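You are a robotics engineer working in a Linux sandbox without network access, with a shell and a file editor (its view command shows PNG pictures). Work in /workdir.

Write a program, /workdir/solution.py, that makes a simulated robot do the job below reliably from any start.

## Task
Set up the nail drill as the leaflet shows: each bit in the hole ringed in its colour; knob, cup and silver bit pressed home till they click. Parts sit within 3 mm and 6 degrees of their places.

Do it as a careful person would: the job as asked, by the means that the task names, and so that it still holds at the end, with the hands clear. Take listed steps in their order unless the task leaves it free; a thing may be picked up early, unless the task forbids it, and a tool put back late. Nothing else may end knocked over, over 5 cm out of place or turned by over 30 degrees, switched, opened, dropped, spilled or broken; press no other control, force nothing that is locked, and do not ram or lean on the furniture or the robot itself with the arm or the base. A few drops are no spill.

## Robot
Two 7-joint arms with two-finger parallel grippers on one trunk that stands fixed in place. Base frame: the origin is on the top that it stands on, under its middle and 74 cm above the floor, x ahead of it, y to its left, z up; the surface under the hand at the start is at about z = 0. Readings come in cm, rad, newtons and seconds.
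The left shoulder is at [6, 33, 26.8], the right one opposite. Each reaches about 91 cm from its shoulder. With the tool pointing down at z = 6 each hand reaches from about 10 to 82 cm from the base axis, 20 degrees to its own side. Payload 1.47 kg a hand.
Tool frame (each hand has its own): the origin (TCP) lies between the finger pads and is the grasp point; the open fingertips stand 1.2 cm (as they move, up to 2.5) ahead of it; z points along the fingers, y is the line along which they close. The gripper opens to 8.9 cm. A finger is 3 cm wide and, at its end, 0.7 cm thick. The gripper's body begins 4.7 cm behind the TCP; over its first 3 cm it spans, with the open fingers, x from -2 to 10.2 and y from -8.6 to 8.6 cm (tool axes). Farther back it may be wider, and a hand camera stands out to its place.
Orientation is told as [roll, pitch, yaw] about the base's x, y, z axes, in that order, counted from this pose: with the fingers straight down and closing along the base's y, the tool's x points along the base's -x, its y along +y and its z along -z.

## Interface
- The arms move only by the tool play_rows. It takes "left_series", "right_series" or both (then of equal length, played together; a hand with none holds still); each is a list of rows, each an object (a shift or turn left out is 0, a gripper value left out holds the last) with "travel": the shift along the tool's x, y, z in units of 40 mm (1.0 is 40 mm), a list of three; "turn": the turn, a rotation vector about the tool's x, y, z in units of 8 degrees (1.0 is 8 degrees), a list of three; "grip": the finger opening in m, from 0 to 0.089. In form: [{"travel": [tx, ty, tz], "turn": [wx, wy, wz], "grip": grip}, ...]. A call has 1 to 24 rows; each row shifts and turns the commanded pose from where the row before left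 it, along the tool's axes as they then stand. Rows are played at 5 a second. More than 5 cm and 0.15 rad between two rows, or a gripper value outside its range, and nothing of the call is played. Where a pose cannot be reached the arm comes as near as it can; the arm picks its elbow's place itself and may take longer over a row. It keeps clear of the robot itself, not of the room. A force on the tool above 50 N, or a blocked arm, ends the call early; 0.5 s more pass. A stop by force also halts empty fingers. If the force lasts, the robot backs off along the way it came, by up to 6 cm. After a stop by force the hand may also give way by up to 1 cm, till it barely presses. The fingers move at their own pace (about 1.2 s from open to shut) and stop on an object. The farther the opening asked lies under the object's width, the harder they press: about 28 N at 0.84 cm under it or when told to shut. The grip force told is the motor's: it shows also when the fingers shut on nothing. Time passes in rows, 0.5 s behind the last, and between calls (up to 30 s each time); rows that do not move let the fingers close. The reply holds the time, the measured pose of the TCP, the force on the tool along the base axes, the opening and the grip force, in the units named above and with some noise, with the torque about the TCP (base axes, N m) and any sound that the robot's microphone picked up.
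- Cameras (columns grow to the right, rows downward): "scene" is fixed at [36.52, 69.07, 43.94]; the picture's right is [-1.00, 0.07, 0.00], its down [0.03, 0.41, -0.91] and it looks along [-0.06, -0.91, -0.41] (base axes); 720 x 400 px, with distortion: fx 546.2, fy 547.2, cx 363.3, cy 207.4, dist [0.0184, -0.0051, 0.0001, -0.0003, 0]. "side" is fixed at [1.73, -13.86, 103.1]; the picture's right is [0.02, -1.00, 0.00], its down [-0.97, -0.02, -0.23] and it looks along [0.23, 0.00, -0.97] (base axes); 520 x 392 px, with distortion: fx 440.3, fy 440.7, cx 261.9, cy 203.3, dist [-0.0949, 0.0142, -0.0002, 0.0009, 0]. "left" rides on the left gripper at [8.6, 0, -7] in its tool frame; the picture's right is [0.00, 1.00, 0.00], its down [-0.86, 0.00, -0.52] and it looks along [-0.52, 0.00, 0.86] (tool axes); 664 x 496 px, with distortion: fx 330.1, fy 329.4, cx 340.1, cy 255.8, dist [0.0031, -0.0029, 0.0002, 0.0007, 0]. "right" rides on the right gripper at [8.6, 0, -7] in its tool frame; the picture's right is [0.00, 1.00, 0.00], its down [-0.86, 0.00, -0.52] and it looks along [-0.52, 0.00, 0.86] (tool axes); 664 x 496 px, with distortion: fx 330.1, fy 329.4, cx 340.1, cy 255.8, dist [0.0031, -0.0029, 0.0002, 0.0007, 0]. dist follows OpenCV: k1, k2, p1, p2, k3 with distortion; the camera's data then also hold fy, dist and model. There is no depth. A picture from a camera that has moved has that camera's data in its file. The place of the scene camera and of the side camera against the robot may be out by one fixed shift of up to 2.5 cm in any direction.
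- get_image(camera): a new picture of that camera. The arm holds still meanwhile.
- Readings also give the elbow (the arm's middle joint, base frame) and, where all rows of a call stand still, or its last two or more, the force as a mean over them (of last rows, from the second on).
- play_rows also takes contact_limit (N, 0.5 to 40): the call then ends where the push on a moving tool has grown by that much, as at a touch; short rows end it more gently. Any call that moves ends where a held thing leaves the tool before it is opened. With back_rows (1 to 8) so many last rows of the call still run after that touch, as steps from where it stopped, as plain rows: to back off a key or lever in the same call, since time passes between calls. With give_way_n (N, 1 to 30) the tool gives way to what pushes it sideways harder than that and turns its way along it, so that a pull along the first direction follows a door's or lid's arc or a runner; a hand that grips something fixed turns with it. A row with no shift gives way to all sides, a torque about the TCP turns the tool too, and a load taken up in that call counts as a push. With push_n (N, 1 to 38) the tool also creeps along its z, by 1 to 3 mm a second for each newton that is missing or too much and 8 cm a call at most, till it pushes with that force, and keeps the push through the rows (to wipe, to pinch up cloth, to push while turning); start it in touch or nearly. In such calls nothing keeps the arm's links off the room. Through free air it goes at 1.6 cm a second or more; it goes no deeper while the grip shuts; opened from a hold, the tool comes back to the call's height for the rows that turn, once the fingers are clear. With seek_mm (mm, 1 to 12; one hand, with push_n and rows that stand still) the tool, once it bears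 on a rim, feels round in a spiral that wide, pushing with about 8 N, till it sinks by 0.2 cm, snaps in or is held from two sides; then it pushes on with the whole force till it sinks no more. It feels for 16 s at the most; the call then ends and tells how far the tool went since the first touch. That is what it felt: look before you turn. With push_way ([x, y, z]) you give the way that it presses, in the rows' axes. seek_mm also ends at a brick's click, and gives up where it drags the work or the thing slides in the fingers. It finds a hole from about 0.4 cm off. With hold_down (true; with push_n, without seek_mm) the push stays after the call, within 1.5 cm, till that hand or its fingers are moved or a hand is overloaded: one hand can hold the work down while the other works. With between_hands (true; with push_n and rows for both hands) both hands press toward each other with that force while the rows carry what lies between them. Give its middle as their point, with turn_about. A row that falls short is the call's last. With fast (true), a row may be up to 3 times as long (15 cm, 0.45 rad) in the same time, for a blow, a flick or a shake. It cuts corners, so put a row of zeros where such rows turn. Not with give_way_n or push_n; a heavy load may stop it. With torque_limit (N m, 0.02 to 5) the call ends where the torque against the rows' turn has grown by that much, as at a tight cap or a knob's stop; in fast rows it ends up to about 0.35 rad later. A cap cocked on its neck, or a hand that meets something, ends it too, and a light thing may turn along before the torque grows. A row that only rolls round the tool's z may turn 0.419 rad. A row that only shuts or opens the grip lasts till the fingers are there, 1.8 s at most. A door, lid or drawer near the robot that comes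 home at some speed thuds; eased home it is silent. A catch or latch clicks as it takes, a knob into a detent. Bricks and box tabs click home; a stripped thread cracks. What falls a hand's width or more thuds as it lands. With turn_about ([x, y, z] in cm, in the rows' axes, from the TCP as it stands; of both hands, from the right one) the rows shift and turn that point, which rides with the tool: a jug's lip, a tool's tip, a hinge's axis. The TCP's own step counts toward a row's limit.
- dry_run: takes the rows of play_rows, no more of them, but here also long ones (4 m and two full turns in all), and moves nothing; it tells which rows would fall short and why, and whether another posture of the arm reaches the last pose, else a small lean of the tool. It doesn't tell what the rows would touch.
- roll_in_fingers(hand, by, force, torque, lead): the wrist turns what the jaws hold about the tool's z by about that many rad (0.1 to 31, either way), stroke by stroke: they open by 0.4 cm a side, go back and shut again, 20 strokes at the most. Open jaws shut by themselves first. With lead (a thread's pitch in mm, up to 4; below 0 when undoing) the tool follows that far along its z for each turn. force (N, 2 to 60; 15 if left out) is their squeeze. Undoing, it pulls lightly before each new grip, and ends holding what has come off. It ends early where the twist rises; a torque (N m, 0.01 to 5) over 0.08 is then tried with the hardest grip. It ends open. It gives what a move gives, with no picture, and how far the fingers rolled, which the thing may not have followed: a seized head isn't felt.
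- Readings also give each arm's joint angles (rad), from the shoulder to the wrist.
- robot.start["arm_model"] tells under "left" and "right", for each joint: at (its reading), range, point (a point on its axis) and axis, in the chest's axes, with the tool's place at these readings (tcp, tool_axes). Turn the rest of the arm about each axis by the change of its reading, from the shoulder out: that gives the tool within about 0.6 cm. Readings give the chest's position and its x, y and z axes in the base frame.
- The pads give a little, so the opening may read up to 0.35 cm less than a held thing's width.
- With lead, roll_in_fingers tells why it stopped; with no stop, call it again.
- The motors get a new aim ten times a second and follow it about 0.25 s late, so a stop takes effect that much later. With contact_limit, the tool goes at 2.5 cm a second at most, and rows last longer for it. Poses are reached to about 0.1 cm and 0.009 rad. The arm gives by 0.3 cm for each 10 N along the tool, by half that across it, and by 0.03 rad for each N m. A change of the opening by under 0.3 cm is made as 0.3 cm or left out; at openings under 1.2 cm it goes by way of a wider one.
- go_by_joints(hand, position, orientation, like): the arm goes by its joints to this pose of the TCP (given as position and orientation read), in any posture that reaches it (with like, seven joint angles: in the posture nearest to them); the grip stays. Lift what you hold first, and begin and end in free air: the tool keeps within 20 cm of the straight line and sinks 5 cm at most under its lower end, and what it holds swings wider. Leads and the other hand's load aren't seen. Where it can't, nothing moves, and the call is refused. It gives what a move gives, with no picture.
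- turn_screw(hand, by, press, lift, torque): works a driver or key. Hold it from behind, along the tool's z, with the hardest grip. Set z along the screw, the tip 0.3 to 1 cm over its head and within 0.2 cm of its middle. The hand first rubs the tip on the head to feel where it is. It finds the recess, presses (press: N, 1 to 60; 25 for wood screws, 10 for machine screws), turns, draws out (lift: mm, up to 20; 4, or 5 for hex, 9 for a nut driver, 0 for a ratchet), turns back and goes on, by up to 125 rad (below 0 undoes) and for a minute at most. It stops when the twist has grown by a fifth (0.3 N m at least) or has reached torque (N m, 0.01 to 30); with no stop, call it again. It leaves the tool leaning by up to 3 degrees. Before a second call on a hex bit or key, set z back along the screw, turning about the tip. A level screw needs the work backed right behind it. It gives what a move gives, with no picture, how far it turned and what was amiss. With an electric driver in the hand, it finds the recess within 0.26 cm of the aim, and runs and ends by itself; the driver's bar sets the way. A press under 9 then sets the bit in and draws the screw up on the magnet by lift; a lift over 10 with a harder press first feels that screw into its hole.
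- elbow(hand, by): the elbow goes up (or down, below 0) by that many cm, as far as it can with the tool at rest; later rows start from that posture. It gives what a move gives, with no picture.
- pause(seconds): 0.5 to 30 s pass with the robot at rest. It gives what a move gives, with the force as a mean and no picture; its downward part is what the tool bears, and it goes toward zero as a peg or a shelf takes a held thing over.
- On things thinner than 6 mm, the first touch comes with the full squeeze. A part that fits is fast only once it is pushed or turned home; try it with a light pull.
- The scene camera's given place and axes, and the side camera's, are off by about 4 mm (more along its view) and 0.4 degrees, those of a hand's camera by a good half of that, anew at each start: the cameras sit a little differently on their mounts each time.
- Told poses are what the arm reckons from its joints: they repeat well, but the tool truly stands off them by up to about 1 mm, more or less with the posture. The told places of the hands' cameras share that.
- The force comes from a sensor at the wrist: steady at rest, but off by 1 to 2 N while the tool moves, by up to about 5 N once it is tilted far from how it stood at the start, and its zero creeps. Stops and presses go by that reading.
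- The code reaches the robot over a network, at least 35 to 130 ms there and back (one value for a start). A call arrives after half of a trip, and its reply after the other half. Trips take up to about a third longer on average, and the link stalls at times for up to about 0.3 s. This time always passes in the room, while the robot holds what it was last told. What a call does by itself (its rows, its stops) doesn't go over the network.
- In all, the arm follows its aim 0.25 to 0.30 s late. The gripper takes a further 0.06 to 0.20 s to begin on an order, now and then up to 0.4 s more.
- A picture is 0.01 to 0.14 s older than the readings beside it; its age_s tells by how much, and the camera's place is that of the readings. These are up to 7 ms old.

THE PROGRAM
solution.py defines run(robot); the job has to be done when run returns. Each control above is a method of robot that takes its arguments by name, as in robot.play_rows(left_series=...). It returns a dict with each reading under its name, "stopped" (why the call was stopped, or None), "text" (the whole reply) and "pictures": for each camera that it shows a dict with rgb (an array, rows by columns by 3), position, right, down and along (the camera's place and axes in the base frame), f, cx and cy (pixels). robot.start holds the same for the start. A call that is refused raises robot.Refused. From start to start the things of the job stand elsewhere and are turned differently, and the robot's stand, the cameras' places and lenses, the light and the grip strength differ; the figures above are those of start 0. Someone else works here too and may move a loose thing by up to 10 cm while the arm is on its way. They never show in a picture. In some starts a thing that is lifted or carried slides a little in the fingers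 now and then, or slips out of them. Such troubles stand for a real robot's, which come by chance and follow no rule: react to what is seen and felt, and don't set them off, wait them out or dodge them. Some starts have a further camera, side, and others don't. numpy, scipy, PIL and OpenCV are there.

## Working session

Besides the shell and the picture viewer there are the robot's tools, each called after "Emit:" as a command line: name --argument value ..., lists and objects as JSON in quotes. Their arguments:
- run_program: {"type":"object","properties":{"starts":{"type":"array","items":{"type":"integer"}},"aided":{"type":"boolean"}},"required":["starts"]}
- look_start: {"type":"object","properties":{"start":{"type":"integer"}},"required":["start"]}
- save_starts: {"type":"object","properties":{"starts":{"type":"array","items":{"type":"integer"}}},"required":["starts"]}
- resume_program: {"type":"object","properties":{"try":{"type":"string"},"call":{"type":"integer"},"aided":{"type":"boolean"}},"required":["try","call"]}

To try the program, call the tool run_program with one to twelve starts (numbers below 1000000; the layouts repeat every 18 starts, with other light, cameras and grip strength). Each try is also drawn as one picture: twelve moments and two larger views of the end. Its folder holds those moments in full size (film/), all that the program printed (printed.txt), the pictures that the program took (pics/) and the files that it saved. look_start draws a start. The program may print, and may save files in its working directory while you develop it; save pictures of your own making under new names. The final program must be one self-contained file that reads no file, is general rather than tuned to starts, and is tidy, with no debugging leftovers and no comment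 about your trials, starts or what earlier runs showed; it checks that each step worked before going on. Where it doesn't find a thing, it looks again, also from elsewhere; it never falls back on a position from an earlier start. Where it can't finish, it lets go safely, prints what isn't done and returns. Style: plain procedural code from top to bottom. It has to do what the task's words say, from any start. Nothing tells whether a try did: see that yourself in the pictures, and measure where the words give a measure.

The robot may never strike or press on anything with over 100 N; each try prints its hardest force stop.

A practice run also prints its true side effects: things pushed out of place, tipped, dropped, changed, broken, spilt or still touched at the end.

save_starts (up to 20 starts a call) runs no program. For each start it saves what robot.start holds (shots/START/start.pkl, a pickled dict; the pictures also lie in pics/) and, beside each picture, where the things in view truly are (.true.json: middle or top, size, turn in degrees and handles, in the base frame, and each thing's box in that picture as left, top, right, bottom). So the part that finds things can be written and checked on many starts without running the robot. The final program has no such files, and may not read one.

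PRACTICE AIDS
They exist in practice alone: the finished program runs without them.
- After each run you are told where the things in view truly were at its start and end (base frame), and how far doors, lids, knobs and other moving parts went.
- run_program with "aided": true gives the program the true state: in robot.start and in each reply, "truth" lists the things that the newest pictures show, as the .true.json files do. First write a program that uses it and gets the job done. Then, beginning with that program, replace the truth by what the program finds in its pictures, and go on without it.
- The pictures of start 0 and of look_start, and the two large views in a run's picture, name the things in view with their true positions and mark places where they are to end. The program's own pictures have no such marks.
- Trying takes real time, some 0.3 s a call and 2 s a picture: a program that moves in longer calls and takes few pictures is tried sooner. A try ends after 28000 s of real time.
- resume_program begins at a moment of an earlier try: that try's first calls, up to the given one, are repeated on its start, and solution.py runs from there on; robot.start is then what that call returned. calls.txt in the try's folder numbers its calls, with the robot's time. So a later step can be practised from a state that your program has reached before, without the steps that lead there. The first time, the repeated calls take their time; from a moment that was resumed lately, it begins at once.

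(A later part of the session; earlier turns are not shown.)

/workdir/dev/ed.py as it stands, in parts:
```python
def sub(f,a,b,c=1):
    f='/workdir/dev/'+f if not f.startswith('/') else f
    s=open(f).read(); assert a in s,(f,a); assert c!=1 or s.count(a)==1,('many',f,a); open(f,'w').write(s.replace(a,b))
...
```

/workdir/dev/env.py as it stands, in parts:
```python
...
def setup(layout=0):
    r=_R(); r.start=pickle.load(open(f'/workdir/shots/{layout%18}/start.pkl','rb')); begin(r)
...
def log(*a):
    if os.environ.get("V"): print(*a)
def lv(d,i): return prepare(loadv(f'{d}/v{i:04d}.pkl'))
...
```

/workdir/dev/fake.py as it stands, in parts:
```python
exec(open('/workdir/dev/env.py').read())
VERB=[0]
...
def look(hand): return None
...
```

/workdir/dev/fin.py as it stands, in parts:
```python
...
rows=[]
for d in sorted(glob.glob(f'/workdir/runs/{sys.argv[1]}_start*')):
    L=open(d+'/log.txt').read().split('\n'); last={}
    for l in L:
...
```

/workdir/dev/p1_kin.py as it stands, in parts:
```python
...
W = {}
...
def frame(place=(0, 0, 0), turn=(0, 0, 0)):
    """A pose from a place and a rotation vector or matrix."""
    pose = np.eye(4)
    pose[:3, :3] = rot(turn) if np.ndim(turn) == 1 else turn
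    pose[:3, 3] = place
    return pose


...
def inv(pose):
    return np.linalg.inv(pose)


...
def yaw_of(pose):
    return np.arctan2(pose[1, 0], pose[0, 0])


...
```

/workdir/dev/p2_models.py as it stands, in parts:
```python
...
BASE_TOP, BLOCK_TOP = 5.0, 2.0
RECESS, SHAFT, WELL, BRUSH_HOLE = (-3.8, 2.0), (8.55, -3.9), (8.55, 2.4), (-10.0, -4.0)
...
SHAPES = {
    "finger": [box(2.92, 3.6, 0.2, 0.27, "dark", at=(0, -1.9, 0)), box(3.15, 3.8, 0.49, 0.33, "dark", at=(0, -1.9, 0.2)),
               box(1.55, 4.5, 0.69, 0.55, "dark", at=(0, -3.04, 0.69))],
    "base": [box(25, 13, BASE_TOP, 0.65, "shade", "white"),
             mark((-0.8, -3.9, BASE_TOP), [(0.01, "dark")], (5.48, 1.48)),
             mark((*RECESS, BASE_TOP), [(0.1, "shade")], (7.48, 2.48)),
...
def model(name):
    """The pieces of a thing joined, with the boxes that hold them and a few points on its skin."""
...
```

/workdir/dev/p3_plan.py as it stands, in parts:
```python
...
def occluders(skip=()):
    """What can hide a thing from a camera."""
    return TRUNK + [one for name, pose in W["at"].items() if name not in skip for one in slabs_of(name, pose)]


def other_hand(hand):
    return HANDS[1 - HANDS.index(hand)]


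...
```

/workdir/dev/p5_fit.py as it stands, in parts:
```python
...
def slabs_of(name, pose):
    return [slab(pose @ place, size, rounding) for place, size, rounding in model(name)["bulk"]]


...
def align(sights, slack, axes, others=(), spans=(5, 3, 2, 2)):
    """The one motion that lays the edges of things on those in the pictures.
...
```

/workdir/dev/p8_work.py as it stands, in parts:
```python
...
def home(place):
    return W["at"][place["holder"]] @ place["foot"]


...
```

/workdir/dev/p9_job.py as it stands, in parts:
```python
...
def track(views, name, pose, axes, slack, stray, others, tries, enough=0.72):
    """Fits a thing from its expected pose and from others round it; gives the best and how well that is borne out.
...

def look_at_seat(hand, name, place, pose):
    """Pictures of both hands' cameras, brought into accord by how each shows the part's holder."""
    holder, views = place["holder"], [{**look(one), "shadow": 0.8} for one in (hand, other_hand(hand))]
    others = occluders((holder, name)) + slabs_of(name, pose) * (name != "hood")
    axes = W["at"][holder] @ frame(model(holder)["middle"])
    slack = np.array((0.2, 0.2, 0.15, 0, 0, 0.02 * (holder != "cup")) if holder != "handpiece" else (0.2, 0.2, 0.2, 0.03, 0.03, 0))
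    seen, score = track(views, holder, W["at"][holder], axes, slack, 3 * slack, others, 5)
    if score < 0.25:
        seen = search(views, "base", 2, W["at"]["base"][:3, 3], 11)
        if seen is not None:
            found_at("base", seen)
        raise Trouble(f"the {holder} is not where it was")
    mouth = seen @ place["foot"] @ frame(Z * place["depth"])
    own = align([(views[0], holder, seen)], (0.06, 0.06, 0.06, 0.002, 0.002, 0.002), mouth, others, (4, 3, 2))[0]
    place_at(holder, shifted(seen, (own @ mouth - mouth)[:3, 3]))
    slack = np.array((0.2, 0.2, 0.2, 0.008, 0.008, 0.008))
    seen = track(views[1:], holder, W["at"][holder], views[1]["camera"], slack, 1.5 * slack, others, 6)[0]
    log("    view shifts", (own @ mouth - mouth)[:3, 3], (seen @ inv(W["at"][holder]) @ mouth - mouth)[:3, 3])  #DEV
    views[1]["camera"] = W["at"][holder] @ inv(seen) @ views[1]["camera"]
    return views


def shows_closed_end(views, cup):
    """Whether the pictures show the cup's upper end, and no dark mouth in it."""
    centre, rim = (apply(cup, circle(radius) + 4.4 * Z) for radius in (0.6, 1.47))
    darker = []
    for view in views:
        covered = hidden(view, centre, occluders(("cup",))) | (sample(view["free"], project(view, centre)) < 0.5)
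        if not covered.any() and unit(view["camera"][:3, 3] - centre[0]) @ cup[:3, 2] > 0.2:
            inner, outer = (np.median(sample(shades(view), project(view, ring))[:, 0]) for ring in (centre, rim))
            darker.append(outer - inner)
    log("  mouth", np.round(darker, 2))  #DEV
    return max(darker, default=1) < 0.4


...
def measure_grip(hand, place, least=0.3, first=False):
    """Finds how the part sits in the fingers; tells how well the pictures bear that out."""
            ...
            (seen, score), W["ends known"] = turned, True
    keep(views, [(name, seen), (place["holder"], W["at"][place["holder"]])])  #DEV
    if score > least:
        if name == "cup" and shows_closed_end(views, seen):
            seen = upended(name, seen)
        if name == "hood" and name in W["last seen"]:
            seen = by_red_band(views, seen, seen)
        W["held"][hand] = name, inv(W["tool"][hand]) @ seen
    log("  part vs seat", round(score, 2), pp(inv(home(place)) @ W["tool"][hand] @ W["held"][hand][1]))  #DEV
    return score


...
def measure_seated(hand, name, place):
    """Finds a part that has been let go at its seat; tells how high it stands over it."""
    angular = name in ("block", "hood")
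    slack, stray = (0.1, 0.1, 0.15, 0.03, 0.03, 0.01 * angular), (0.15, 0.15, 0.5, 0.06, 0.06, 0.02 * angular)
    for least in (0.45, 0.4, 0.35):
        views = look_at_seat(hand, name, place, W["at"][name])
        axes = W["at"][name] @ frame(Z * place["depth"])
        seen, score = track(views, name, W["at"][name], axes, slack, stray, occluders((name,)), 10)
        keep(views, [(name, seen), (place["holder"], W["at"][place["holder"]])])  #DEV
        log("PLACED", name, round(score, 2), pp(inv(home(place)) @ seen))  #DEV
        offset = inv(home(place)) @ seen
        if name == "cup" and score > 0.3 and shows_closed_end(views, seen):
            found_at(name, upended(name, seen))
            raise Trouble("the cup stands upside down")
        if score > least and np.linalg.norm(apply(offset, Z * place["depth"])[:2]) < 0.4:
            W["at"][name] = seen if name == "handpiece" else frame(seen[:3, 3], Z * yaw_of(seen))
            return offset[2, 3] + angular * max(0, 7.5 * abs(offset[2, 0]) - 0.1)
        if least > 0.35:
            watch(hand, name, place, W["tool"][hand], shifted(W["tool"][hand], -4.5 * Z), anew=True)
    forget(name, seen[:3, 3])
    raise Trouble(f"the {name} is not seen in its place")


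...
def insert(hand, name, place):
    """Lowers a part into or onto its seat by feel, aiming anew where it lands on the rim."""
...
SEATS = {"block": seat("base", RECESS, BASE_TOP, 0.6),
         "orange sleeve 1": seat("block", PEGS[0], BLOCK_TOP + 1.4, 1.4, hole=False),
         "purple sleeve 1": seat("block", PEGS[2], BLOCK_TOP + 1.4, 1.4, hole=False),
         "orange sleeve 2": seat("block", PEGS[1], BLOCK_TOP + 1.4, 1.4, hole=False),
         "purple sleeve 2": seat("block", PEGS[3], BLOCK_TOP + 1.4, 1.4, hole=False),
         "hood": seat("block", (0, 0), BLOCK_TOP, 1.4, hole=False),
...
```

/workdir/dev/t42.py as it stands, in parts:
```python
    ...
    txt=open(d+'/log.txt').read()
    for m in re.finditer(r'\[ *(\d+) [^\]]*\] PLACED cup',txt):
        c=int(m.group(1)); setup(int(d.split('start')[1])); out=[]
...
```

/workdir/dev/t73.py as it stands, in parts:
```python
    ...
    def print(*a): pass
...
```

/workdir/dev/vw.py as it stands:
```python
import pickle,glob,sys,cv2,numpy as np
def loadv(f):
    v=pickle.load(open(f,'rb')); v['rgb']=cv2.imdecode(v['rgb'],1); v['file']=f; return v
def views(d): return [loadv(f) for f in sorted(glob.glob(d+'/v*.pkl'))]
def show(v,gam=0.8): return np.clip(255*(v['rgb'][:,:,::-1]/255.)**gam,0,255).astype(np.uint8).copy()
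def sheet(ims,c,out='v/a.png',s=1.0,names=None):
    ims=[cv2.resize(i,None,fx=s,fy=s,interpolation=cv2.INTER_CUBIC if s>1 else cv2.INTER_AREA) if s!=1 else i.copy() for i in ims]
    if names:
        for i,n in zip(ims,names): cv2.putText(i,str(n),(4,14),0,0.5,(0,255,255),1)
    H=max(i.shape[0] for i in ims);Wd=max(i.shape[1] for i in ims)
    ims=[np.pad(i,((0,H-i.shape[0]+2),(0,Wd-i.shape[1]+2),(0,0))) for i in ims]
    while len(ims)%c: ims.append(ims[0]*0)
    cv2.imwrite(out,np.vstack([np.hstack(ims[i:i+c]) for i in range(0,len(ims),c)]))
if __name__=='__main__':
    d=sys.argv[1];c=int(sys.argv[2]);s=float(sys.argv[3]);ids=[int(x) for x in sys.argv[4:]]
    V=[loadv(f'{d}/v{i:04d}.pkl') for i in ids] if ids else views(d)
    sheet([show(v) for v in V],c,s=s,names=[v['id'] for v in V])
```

View /workdir/v/a.png

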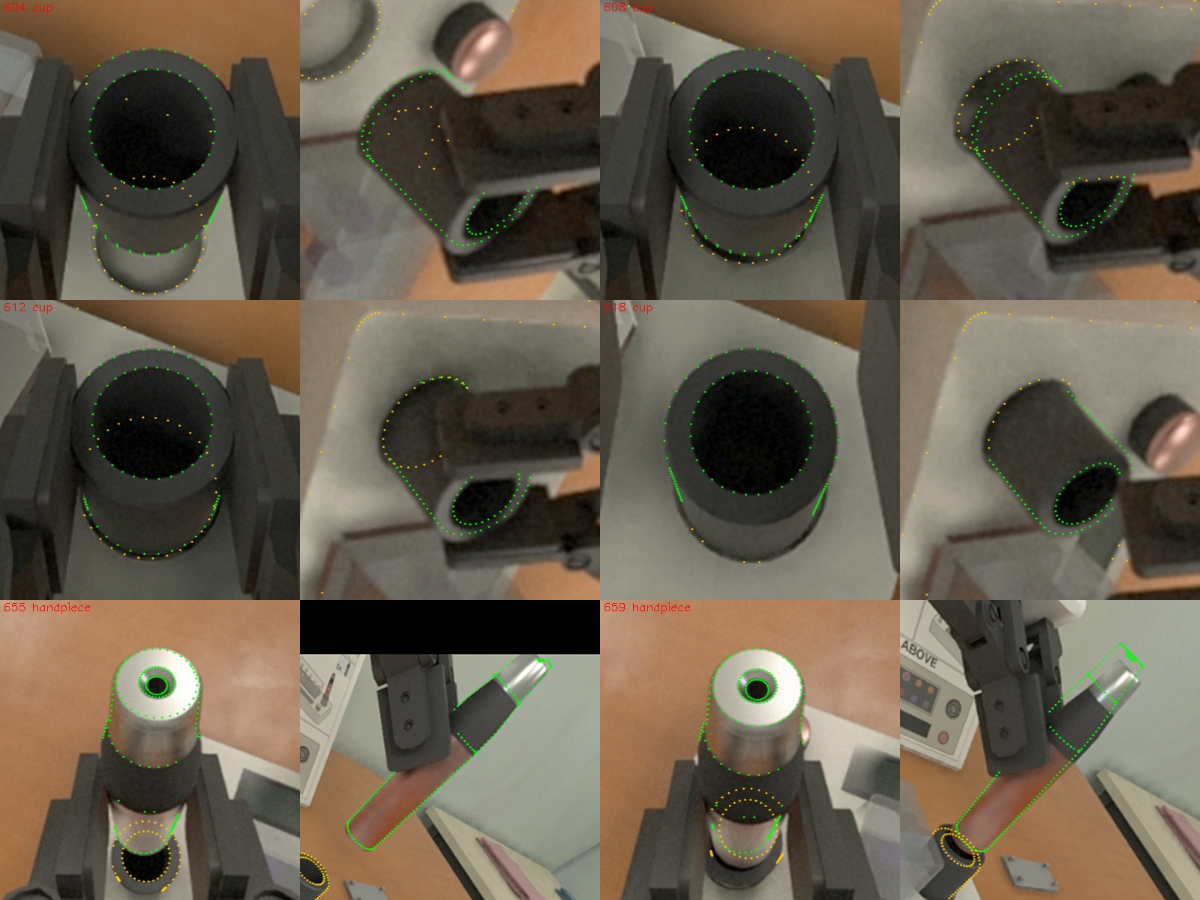

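```bash
cd /workdir && cat dev/p2_models.py; cat dev/env.py
```

```text
# ---------------------------------------------------------------- the things

# A thing is made of pieces. A piece is a profile of (radius, height, colour of the band that ends there),
# swept round a rectangular core; it stands as it does in the finished set-up, with its foot at the origin.

def piece(profile, core=(0, 0), at=(0, 0, 0), turn=(0, 0, 0), solid=True, outer=True):
    return dict(profile=profile, core=np.array(core, float), place=frame(at, turn), solid=solid, outer=solid and outer)


def box(length, width, height, rounding, colour, top=None, **where):
    core = (length / 2 - rounding, width / 2 - rounding)
    profile = [(-min(core), 0, ""), (rounding, 0, colour), (rounding, height, colour), (-min(core), height, top or colour)]
    return piece(profile, core, **where)


def mark(at, bands, core=(0, 0)):
    """Flat bands on a top: the radius at which each begins and its colour."""
    ends = [radius for radius, _ in bands[1:]] + [-min(core)]
    profile = [(bands[0][0] + 0.1, 0, ""), (bands[0][0], 0, "")]
    return piece(profile + [(end, 0, colour) for end, (_, colour) in zip(ends, bands)], core, at, solid=False)


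def turned(colour, *outline):
    """A solid of revolution from radii and heights."""
    return piece([(0, outline[0][1], "")] + [(r, z, colour) for r, z in outline] + [(0, outline[-1][1], colour)])


def bit(colour, *head):
    return [turned("steel", (0.09, 0), (0.15, 0.08), (0.15, head[0][1])), turned(colour, *head)]


def sleeve(colour):
    return [piece([(0, 0, ""), (0.53, 0, "hollow")]
                  + [(r, z, colour) for r, z in ((0.65, 0), (0.65, 1.58), (0.57, 1.77), (0.38, 1.88), (0, 1.9))])]


BASE_TOP, BLOCK_TOP = 5.0, 2.0
RECESS, SHAFT, WELL, BRUSH_HOLE = (-3.8, 2.0), (8.55, -3.9), (8.55, 2.4), (-10.0, -4.0)
HOLES = [(x, y) for y in (1.5, -1.5) for x in (-5.8, -2.9, 0.0)]
PEGS = [(x, y) for y in (1.5, -1.5) for x in (2.9, 5.8)]
RACK_SLOTS, RACK_TOP, RACK_DEPTH = [-11.2 + 3.2 * i for i in range(8)], 2.0, 1.4
LEAN = np.radians(32)

SHAPES = {
    "finger": [box(2.92, 3.6, 0.2, 0.27, "dark", at=(0, -1.9, 0)), box(3.15, 3.8, 0.49, 0.33, "dark", at=(0, -1.9, 0.2)),
               box(1.55, 4.5, 0.69, 0.55, "dark", at=(0, -3.04, 0.69))],
    "base": [box(25, 13, BASE_TOP, 0.65, "shade", "white"),
             mark((-0.8, -3.9, BASE_TOP), [(0.01, "dark")], (5.48, 1.48)),
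             mark((*RECESS, BASE_TOP), [(0.1, "shade")], (7.48, 2.48)),
             mark((*WELL, BASE_TOP), [(1.85, "shade")]), mark((*BRUSH_HOLE, BASE_TOP), [(0.65, "dark")]),
             piece([(0.3, 0, ""), (0.3, 1.0, ""), (0, 1.0, "")], at=(*SHAFT, BASE_TOP))],
    "leaflet": [box(42, 31, 0.4, 0.05, "print", at=(0, 8.3, 13.1), turn=X * (np.pi / 2 - LEAN)),
                box(42, 10, 7, 0.05, "", at=(0, 9.5, 0)), box(42, 5, 16, 0.05, "", at=(0, 13.5, 0)),
                box(42, 19, 1, 0.05, "", at=(0, 10, 0))],
    "rack": [box(26, 4.4, RACK_TOP, 0.3, "plank", "wood")]
            + [mark((x, 0, RACK_TOP), [(0.31, "funnel")]) for x in RACK_SLOTS[1:-1]],
    "rest": [box(8, 4, 0.6, 0.1, "grey")]
            + [box(1.1, 3.2, 1.35, 0.05, "", at=(x, 0, 0)) for x in (-3.2, 3.2)],
    "block": [box(15, 5, BLOCK_TOP, 0.3, "slate")]
             + [mark((x, y, BLOCK_TOP), [(0.755, "ring"), (0.333, "hole")]) for x, y in HOLES]
             + [piece([(0.51, 0, ""), (0.51, 1.08, "slate"), (0.36, 1.4, "slate"), (0, 1.4, "grey")],
                      at=(x, y, BLOCK_TOP), outer=False) for x, y in PEGS],
    "hood": [box(15.7, 5.7, 5.5, 0.1, "clear")],
    "green bit": bit("green", (0.4, 2.63), (0.5, 2.8), (0.5, 3.7), (0.42, 4.15), (0.27, 4.5), (0.08, 4.7)),
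    "yellow bit": bit("yellow", (0.45, 2.6), (0.5, 2.72), (0.5, 4.28), (0.43, 4.4)),
    "pink bit": bit("pink", (0.41, 2.63), (0.45, 2.8), (0.45, 3.35), (0.22, 4.22), (0.1, 4.3)),
    "white bit": bit("shade", (0.28, 2.63), (0.36, 2.85), (0.4, 3.42), (0.31, 3.9), (0.07, 4.4)),
    "blue bit": bit("blue", *[(0.55 * np.sin(a), 3.15 - 0.55 * np.cos(a)) for a in np.linspace(0.28, 3.0, 10)]),
    "red bit": bit("red", (0.55, 2.6), (0.6, 2.72), (0.6, 3.6), (0.55, 3.7)),
    "silver bit": bit("steel", (0.3, 2.63), (0.35, 2.75), (0.35, 4.0), (0.28, 4.1)),
    "brush": [turned("magenta", (0.53, 0), (0.6, 0.17), (0.6, 4.58), (0.5, 4.72)), turned("brass", (0.48, 4.72), (0.57, 6.2))],
    "purple sleeve": sleeve("purple"),
    "orange sleeve": sleeve("orange"),
    "knob": [piece([(0, 0, ""), (1.38, 0, "knurl"), (1.38, 1.3, "knurl"), (1.35, 1.5, "rose"), (1.2, 1.65, "rose"),
                    (0, 1.7, "rose")])],
    "cup": [piece([(0, 0, ""), (1.72, 0, "dark"), (1.8, 0.08, "rim"), (1.8, 0.36, "rim"), (1.8, 4.27, "dark"),
                   (1.65, 4.4, "dark"), (1.25, 4.4, "dark"), (0, 4.4, "hole")])],
    "handpiece": [turned("rose", (1.1, 0), (1.2, 0.12), (1.2, 7.8)),
                  piece([(1.2, 7.8, ""), (1.13, 9.0, "dark"), (0.92, 10.35, "dark"), (0.9, 10.4, "")]),
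                  piece([(0.86, 10.4, ""), (0.72, 11.88, "steel"), (0.66, 12, "steel"), (0.29, 12, "steel"),
                         (0.175, 11.88, "funnel"), (0, 11.88, "hole")])],
}

# The colour by which each thing is looked for.
KEYS = {"base": "white", "leaflet": "print", "rack": "wood", "rest": "grey", "block": "slate", "hood": "clear",
        "white bit": "shade", "silver bit": "steel", "brush": "magenta", "knob": "rose", "cup": "dark", "handpiece": "rose"}
KEYS.update({name: name.split()[0] for name in SHAPES if name not in KEYS})
# The ways in which each thing can rest: its tilt in degrees, and its height over the top; first as it is laid out.
RESTS = {name: [(0, 0)] for name in SHAPES}
RESTS.update({name: [(84, 0)] for name in SHAPES if name.endswith("bit")})
RESTS.update({name: [(0, 0), (90, 0), (180, 0)] for name in ("knob", "purple sleeve", "orange sleeve")})
RESTS.update({"red bit": [(90, 0), (81, 0)], "blue bit": [(82.5, 0)], "brush": [(90, 0)], "cup": [(90, 0), (0, 0), (180, 0)],
              "handpiece": [(90, 0.6), (90, 0)], "hood": [(0, 0), (90, 0)]})
# The quarter turns about its length that leave the hood's outline much the same.
HOOD_ROLLS = np.array([frame(2.75 * Z, X * k * np.pi / 2) @ frame(-2.75 * Z) for k in range(4)])
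BENEATH = {"handpiece": ("rest",)}
TOPS = {"base": BASE_TOP, "block": BLOCK_TOP, "hood": 5.5, "rack": RACK_TOP}
# How far a thing on a level top may be off its first estimate: three shifts and three turns.
ON_TOP = (1, 1, 0.02, 0, 0, 0.3)
IN_HOLE = (0.2, 0.2, 0.03, 0.06, 0.06, 0)
RACKED = ["green bit", "yellow bit", "pink bit", "brush", "red bit", "blue bit", "white bit", "silver bit"]


def outline(core, radius, step):
    """Points round a rounded rectangle: their share of the core and their outward direction."""
    share, outward = [], []
    corners = np.array([(1, 1), (-1, 1), (-1, -1), (1, -1), (1, 1)])
    arc = 8 if radius > 0.45 else 4 if radius > 0.12 else 1
    for k in range(4):
        angles = np.pi / 2 * (k + np.arange(arc + 1) / arc)
        straight = int(np.ceil(2 * core[k % 2] / step))
        share += [corners[k]] * arc + list(np.linspace(corners[k], corners[k + 1], straight, endpoint=False))
        outward += [(np.cos(a), np.sin(a)) for a in list(angles[:-1]) + [angles[-1]] * straight]
    return np.array(share, float), np.array(outward)


def mesh(part):
    """The faces of a piece and those of its edges that can show in a picture."""
    core, profile = part["core"], part["profile"]
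    radius = max(r for r, _, _ in profile)
    step = np.clip((core.max() + radius) / 7, 0.22, 2.0)
    rings, colours = [profile[0][:2]], []
    for (r0, z0, _), (r1, z1, colour) in zip(profile, profile[1:]):
        count = int(np.hypot(r1 - r0, z1 - z0) / step + 0.999)
        rings += list(np.linspace((r0, z0), (r1, z1), count + 1)[1:])
        colours += [colour] * count
    r, z = np.array(rings).T[..., None, None]
    share, outward = outline(core, radius, step)
    flat = share * np.maximum(core + np.minimum(r, 0), 0) + outward * np.maximum(r, 0)
    corner = apply(part["place"], np.concatenate([flat, z + 0 * flat[..., :1]], -1))
    after = np.roll(corner, -1, 1)
    centre = (corner[1:] + corner[:-1] + after[1:] + after[:-1]) / 4
    area = np.linalg.norm(np.cross(after[1:] - corner[:-1], corner[1:] - after[:-1]), axis=-1) / 2
    side = unit(outward + np.roll(outward, -1, 0)) * np.diff(z, axis=0)
    normal = unit(np.concatenate([side, -np.diff(r, axis=0) + 0 * side[..., :1]], -1)) @ part["place"][:3, :3].T
    colour = np.broadcast_to(np.array(colours)[:, None], area.shape)
    face = np.arange(area.size).reshape(area.shape)
    start = np.vstack([corner[1:-1].reshape(-1, 3), after[:-1].reshape(-1, 3)])
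    end = np.vstack([after[1:-1].reshape(-1, 3), after[1:].reshape(-1, 3)])
    one, two = np.r_[face[:-1].ravel(), face.ravel()], np.r_[face[1:].ravel(), np.roll(face, -1, 1).ravel()]
    centre, normal, colour = centre.reshape(-1, 3), normal.reshape(-1, 3), colour.ravel()
    bend = np.sum(normal[one] * normal[two], 1)
    drawn = (colour[one] != "") | (colour[two] != "")
    sharp = (colour[one] != colour[two]) | (bend < 0.6)
    keep = drawn & (sharp | (bend < 0.9999)) & (np.linalg.norm(end - start, axis=1) > 0.01)
    return dict(centre=centre, normal=normal, colour=colour, area=area.ravel(), edge=(start + end)[keep] / 2,
                along=(end - start)[keep], one=normal[one[keep]], two=normal[two[keep]], sharp=sharp[keep],
                outer=np.full(keep.sum(), part["outer"]))


def kind(name):
    return name.rstrip(" 12")


def model(name):
    """The pieces of a thing joined, with the boxes that hold them and a few points on its skin."""
    models = W.setdefault("models", {})
    if kind(name) not in models:
        parts = SHAPES[kind(name)]
        meshes = [mesh(part) for part in parts]
        joined = {key: np.concatenate([one[key] for one in meshes]) for key in meshes[0]}
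        joined["bulk"], owners = [], []
        for part in parts:
            radii, heights = np.array([band[:2] for band in part["profile"]]).T
            owners.append(len(joined["bulk"]) if part["solid"] else 0)
            if part["solid"]:
                size = (*(2 * (part["core"] + radii.max())), np.ptp(heights))
                joined["bulk"].append((part["place"] @ frame(Z * heights.min()), size, radii.max()))
        joined["slabs"] = [slab(*bulk) for bulk in joined["bulk"]]
        joined["edge owner"] = np.repeat(owners, [len(one["edge"]) for one in meshes])
        joined["face owner"] = np.repeat(owners, [len(one["centre"]) for one in meshes])
        joined["skin"] = joined["edge"][np.linspace(0, len(joined["edge"]) - 1, 80).astype(int)]
        joined["middle"] = (joined["centre"].min(0) + joined["centre"].max(0)) / 2
        joined["reach"] = np.linalg.norm(joined["edge"] - joined["middle"], axis=1).max()
        models[kind(name)] = joined
    return models[kind(name)]
import sys,os,pickle,glob,time,json
sys.path.insert(0,'/workdir/dev')
for _f in sorted(glob.glob('/workdir/dev/p[0-9]_*.py')): exec(compile(open(_f).read(),_f,'exec'))
from vw import *
np.set_printoptions(precision=3,suppress=True,linewidth=180)
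class _R: pass
def setup(layout=0):
    r=_R(); r.start=pickle.load(open(f'/workdir/shots/{layout%18}/start.pkl','rb')); begin(r)
setup(0)
def oldview(f,hand,width=8.87):
    p=pickle.load(open(f,'rb')); cam=told_camera(p)
    return prepare(dict(hand=hand,rgb=p['rgb'],tool=cam@inv(W['told mount'][hand]),camera=cam,focal=np.array([p['f'],p['fy']]),centre=np.array([p['cx'],p['cy']]),dist=p['dist'],width=width,id=os.path.basename(f)[:-4]))
_prep=prepare
def prepare(v):
    if 'other hand' not in v:
        o=other_hand(v['hand']);v['other hand']=hand_slabs(tool_poses(o,v['q'][o])[0],8.9) if 'q' in v else []
    return _prep(v)
def log(*a):
    if os.environ.get("V"): print(*a)
def lv(d,i): return prepare(loadv(f'{d}/v{i:04d}.pkl'))
def overlay(v,items,centre=None,h=None,size=440,others=(),gam=0.7,found=False):
    """items: list of (name, pose)"""
    P=[(n,p,contours(v,n,p,others)) for n,p in items]
    if centre is None:
        n,p=items[0]; u=project(v,apply(p,model(n)['skin'])); centre=(u.min(0)+u.max(0))/2
        if h is None: h=max(14,(u.max(0)-u.min(0)).max()*0.62)
    s=size/(2*h)
    M=np.array([[s,0,size/2-s*centre[0]],[0,s,size/2-s*centre[1]]])
    im=cv2.warpAffine(show(v,gam),M,(size,size),flags=cv2.INTER_CUBIC)
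    for n,p,(loc,st) in P:
        if not len(loc): continue
        a=project(v,apply(p,loc-st*0.22))@M[:,:2].T+M[:,2]; b=project(v,apply(p,loc+st*0.22))@M[:,:2].T+M[:,2]
        for x,y in zip(a,b): cv2.line(im,tuple(int(t*16) for t in x),tuple(int(t*16) for t in y),(0,255,0),1,cv2.LINE_AA,4)
    return im
def pp(p): return f"{p[:3,3].round(2)} z{p[:3,2].round(3)} yaw{np.degrees(yaw_of(p)):.1f}"
TN={'nail drill base':'base','bit block':'block','green bullet bit':'green bit','yellow barrel bit':'yellow bit','blue ball bit':'blue bit','red drum bit':'red bit','wire brush':'brush','orange sanding sleeve':'orange sleeve','purple sanding sleeve':'purple sleeve','clear hood':'hood','drill handpiece':'handpiece','speed knob':'knob','charging cup':'cup','bit strip':'rack','pink cone bit':'pink bit','white flame bit':'white bit','handpiece rest':'rest','silver carbide bit':'silver bit','nail drill leaflet':'leaflet'}
def true_pose(x):
    n=TN[x['name']]; R=rot(Z*np.radians(x['yaw']))@rot(X*np.radians(x['tilt'] if x['tilt']>10 else 0))
    if n=='leaflet': return n,frame(x['centre'],R)@frame((0,-x['size'][1]/2,-x['size'][2]/2))
    p=frame(x['centre'],R)@frame((0,0,-x['size'][2]/2))
    if x['tilt']==0 and x['foot_top_z'][0]==0: p[2,3]=0
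    return n,p
def truth_of(V):
    T={}
    for v in V:
        for x in v.get('truth') or []:
            if x['name'] not in TN: print('unknown',x);continue
            n,p=true_pose(x)
            if 'sleeve' in n:
                k=[m for m in T if m.startswith(n) and np.linalg.norm(T[m][:3,3]-p[:3,3])<1]
                n=k[0] if k else n+' '+str(1+sum(m.startswith(n) for m in T))
            T.setdefault(n,p)
    return T
```

```bash
cd /workdir && cat dev/ed.py dev/vw.py | head -50; cp dev/p*.py bak/; python3 - <<'E'
import sys; sys.path.insert(0,'dev')
from ed import *
sub('p2_models.py','''# The colour by which each thing is looked for.''','''SHAPES["base with cup"] = SHAPES["base"] + [{**SHAPES["cup"][0], "place": frame((*WELL, BASE_TOP - 0.8))}]

# The colour by which each thing is looked for.''')
sub('p9_job.py','''    holder, views = place["holder"], [{**look(one), "shadow": 0.8} for one in (hand, other_hand(hand))]
    others = occluders((holder, name)) + slabs_of(name, pose) * (name != "hood")
    axes = W["at"][holder] @ frame(model(holder)["middle"])
    slack = np.array((0.2, 0.2, 0.15, 0, 0, 0.02 * (holder != "cup")) if holder != "handpiece" else (0.2, 0.2, 0.2, 0.03, 0.03, 0))
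    seen, score = track(views, holder, W["at"][holder], axes, slack, 3 * slack, others, 5)
''','''    views = [{**look(one), "shadow": 0.8} for one in (hand, other_hand(hand))]
    holder, shape = ("base", "base with cup") if place["holder"] == "cup" else (place["holder"],) * 2
    others = occluders((holder, place["holder"], name)) + slabs_of(name, pose) * (name != "hood")
    axes = W["at"][holder] @ frame(model(holder)["middle"])
    slack = np.array((0.2, 0.2, 0.2, 0.03, 0.03, 0) if holder == "handpiece" else (0.2, 0.2, 0.15, 0, 0, 0.02))
    seen, score = track(views, shape, W["at"][holder], axes, slack, 3 * slack, others, 5)
''')
sub('p9_job.py','''    mouth = seen @ place["foot"] @ frame(Z * place["depth"])
    own = align([(views[0], holder, seen)],''','''    mouth = seen @ inv(W["at"][holder]) @ home(place) @ frame(Z * place["depth"])
    own = align([(views[0], shape, seen)],''')
sub('p9_job.py','''    seen = track(views[1:], holder, W["at"][holder]''','''    seen = track(views[1:], shape, W["at"][holder]''')
sub('p9_job.py','''            W["at"][name] = seen if name == "handpiece" else frame(seen[:3, 3], Z * yaw_of(seen))
''','''            W["at"][name] = seen if name == "handpiece" else frame(seen[:3, 3], Z * yaw_of(seen))
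''')
E
cat > dev/t80.py <<'E'
exec(open('/workdir/dev/env.py').read())
import re
src=open('/workdir/bak/p9_job.py').read(); old={}; exec(src[src.index('def look_at_seat'):src.index('def shows_closed_end')].replace('def look_at_seat','def old_las'))
new_las=look_at_seat
def keep(*a): pass
for d in sorted(glob.glob(f'/workdir/runs/{sys.argv[1]}_start*')):
    L=open(d+'/log.txt').read().split('\n'); on=False; N=[]
    for l in L:
        if 'PLACED cup' in l: on=True;N=[]
        if on and ('part vs seat' in l or 'PLACED handpiece' in l): N.append((int(l[1:5]),l[l.index(']')+1:].strip()[:60]))
        if 'PLACED handpiece' in l: on=False
    setup(int(d.split('start')[1])); base=None
    for n,l in N:
        a,b=lv(d,n-1),lv(d,n); h=a['hand']; it=iter([a,b]); look=lambda hand: next(it)
        W['at']=dict(a['at']); W['held']=dict(a['held']); W['mount']=a['mount']; W['tool'][h]=a['tool']; W['width'][h]=a['width']; W['in']={'cup':'base'}; W['span']=2.4
        if base is not None: W['at']['base']=base
        W['at']['cup']=home(SEATS['cup']); pl=SEATS['handpiece']
        if h in W['held']:
            if base is not None: W['held'][h]=held
            s=measure_grip(h,pl); held=W['held'][h]; p=inv(home(pl))@W['tool'][h]@W['held'][h][1]
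        else:
            W['at']['handpiece']=home(pl); views=look_at_seat(h,'handpiece',pl,home(pl))
            seen,s=track(views,'handpiece',home(pl),home(pl)@frame(4*Z),(0.1,0.1,0.15,0.03,0.03,0),(0.15,0.15,0.5,0.06,0.06,0),occluders(('handpiece',)),10); p=inv(home(pl))@seen
        base=W['at']['base']
        print(d[-8:],n,l,'| new',round(s,2),p[:3,3].round(2),p[:2,2].round(2),flush=True)
E
python3 dev/t80.py 030 2>&1 | sed -E 's/part vs seat|PLACED handpiece//; s/yaw[^|]*//' | cut -c1-150
```

```text
def sub(f,a,b,c=1):
    f='/workdir/dev/'+f if not f.startswith('/') else f
    s=open(f).read(); assert a in s,(f,a); assert c!=1 or s.count(a)==1,('many',f,a); open(f,'w').write(s.replace(a,b))
def cut(f,a,b,new):
    """replace from the start of a up to the start of b"""
    f='/workdir/dev/'+f if not f.startswith('/') else f; s=open(f).read(); i=s.index(a); j=s.index(b,i+1) if b else len(s); open(f,'w').write(s[:i]+new+s[j:])
import pickle,glob,sys,cv2,numpy as np
def loadv(f):
    v=pickle.load(open(f,'rb')); v['rgb']=cv2.imdecode(v['rgb'],1); v['file']=f; return v
def views(d): return [loadv(f) for f in sorted(glob.glob(d+'/v*.pkl'))]
def show(v,gam=0.8): return np.clip(255*(v['rgb'][:,:,::-1]/255.)**gam,0,255).astype(np.uint8).copy()
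def sheet(ims,c,out='v/a.png',s=1.0,names=None):
    ims=[cv2.resize(i,None,fx=s,fy=s,interpolation=cv2.INTER_CUBIC if s>1 else cv2.INTER_AREA) if s!=1 else i.copy() for i in ims]
    if names:
        for i,n in zip(ims,names): cv2.putText(i,str(n),(4,14),0,0.5,(0,255,255),1)
    H=max(i.shape[0] for i in ims);Wd=max(i.shape[1] for i in ims)
    ims=[np.pad(i,((0,H-i.shape[0]+2),(0,Wd-i.shape[1]+2),(0,0))) for i in ims]
    while len(ims)%c: ims.append(ims[0]*0)
    cv2.imwrite(out,np.vstack([np.hstack(ims[i:i+c]) for i in range(0,len(ims),c)]))
if __name__=='__main__':
    d=sys.argv[1];c=int(sys.argv[2]);s=float(sys.argv[3]);ids=[int(x) for x in sys.argv[4:]]
    V=[loadv(f'{d}/v{i:04d}.pkl') for i in ids] if ids else views(d)
    sheet([show(v) for v in V],c,s=s,names=[v['id'] for v in V])
Traceback (most recent call last):
  File "/workdir/dev/t80.py", line 20, in <module>
    s=measure_grip(h,pl); held=W['held'][h]; p=inv(home(pl))@W['tool'][h]@W['held'][h][1]
  File "/workdir/dev/p9_job.py", line 269, in measure_grip
    views = look_at_seat(hand, name, place, pose)
  File "/workdir/dev/p9_job.py", line 230, in look_at_seat
    seen, score = track(views, shape, W["at"][holder], axes, slack, 3 * slack, others, 5)
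                  ~~~~~^^^^^^^^^^^^^^^^^^^^^^^^^^^^^^^^^^^^^^^^^^^^^^^^^^^^^^^^^^^^^^^^^^
  File "/workdir/dev/p9_job.py", line 211, in track
    colour, seen = np.array([agreement(view, name, fitted[None], 0 * open_pixels(view), others) for view in views])[..., 0].T
                             ~~~~~~~~~^^^^^^^^^^^^^^^^^^^^^^^^^^^^^^^^^^^^^^^^^^^^^^^^^^^^^^^^^
  File "/workdir/dev/p6_find.py", line 149, in agreement
    unlike = 1 - sample(likeness(view, KEYS[kind(name)]), pixels)
                        ~~~~~~~~^^^^^^^^^^^^^^^^^^^^^^^^
  File "/workdir/dev/p6_find.py", line 55, in likeness
    mean, spread = np.split(np.float32(COLOURS[colour]), 2)
                                       ~~~~~~~^^^^^^^^
KeyError: 'base'
```

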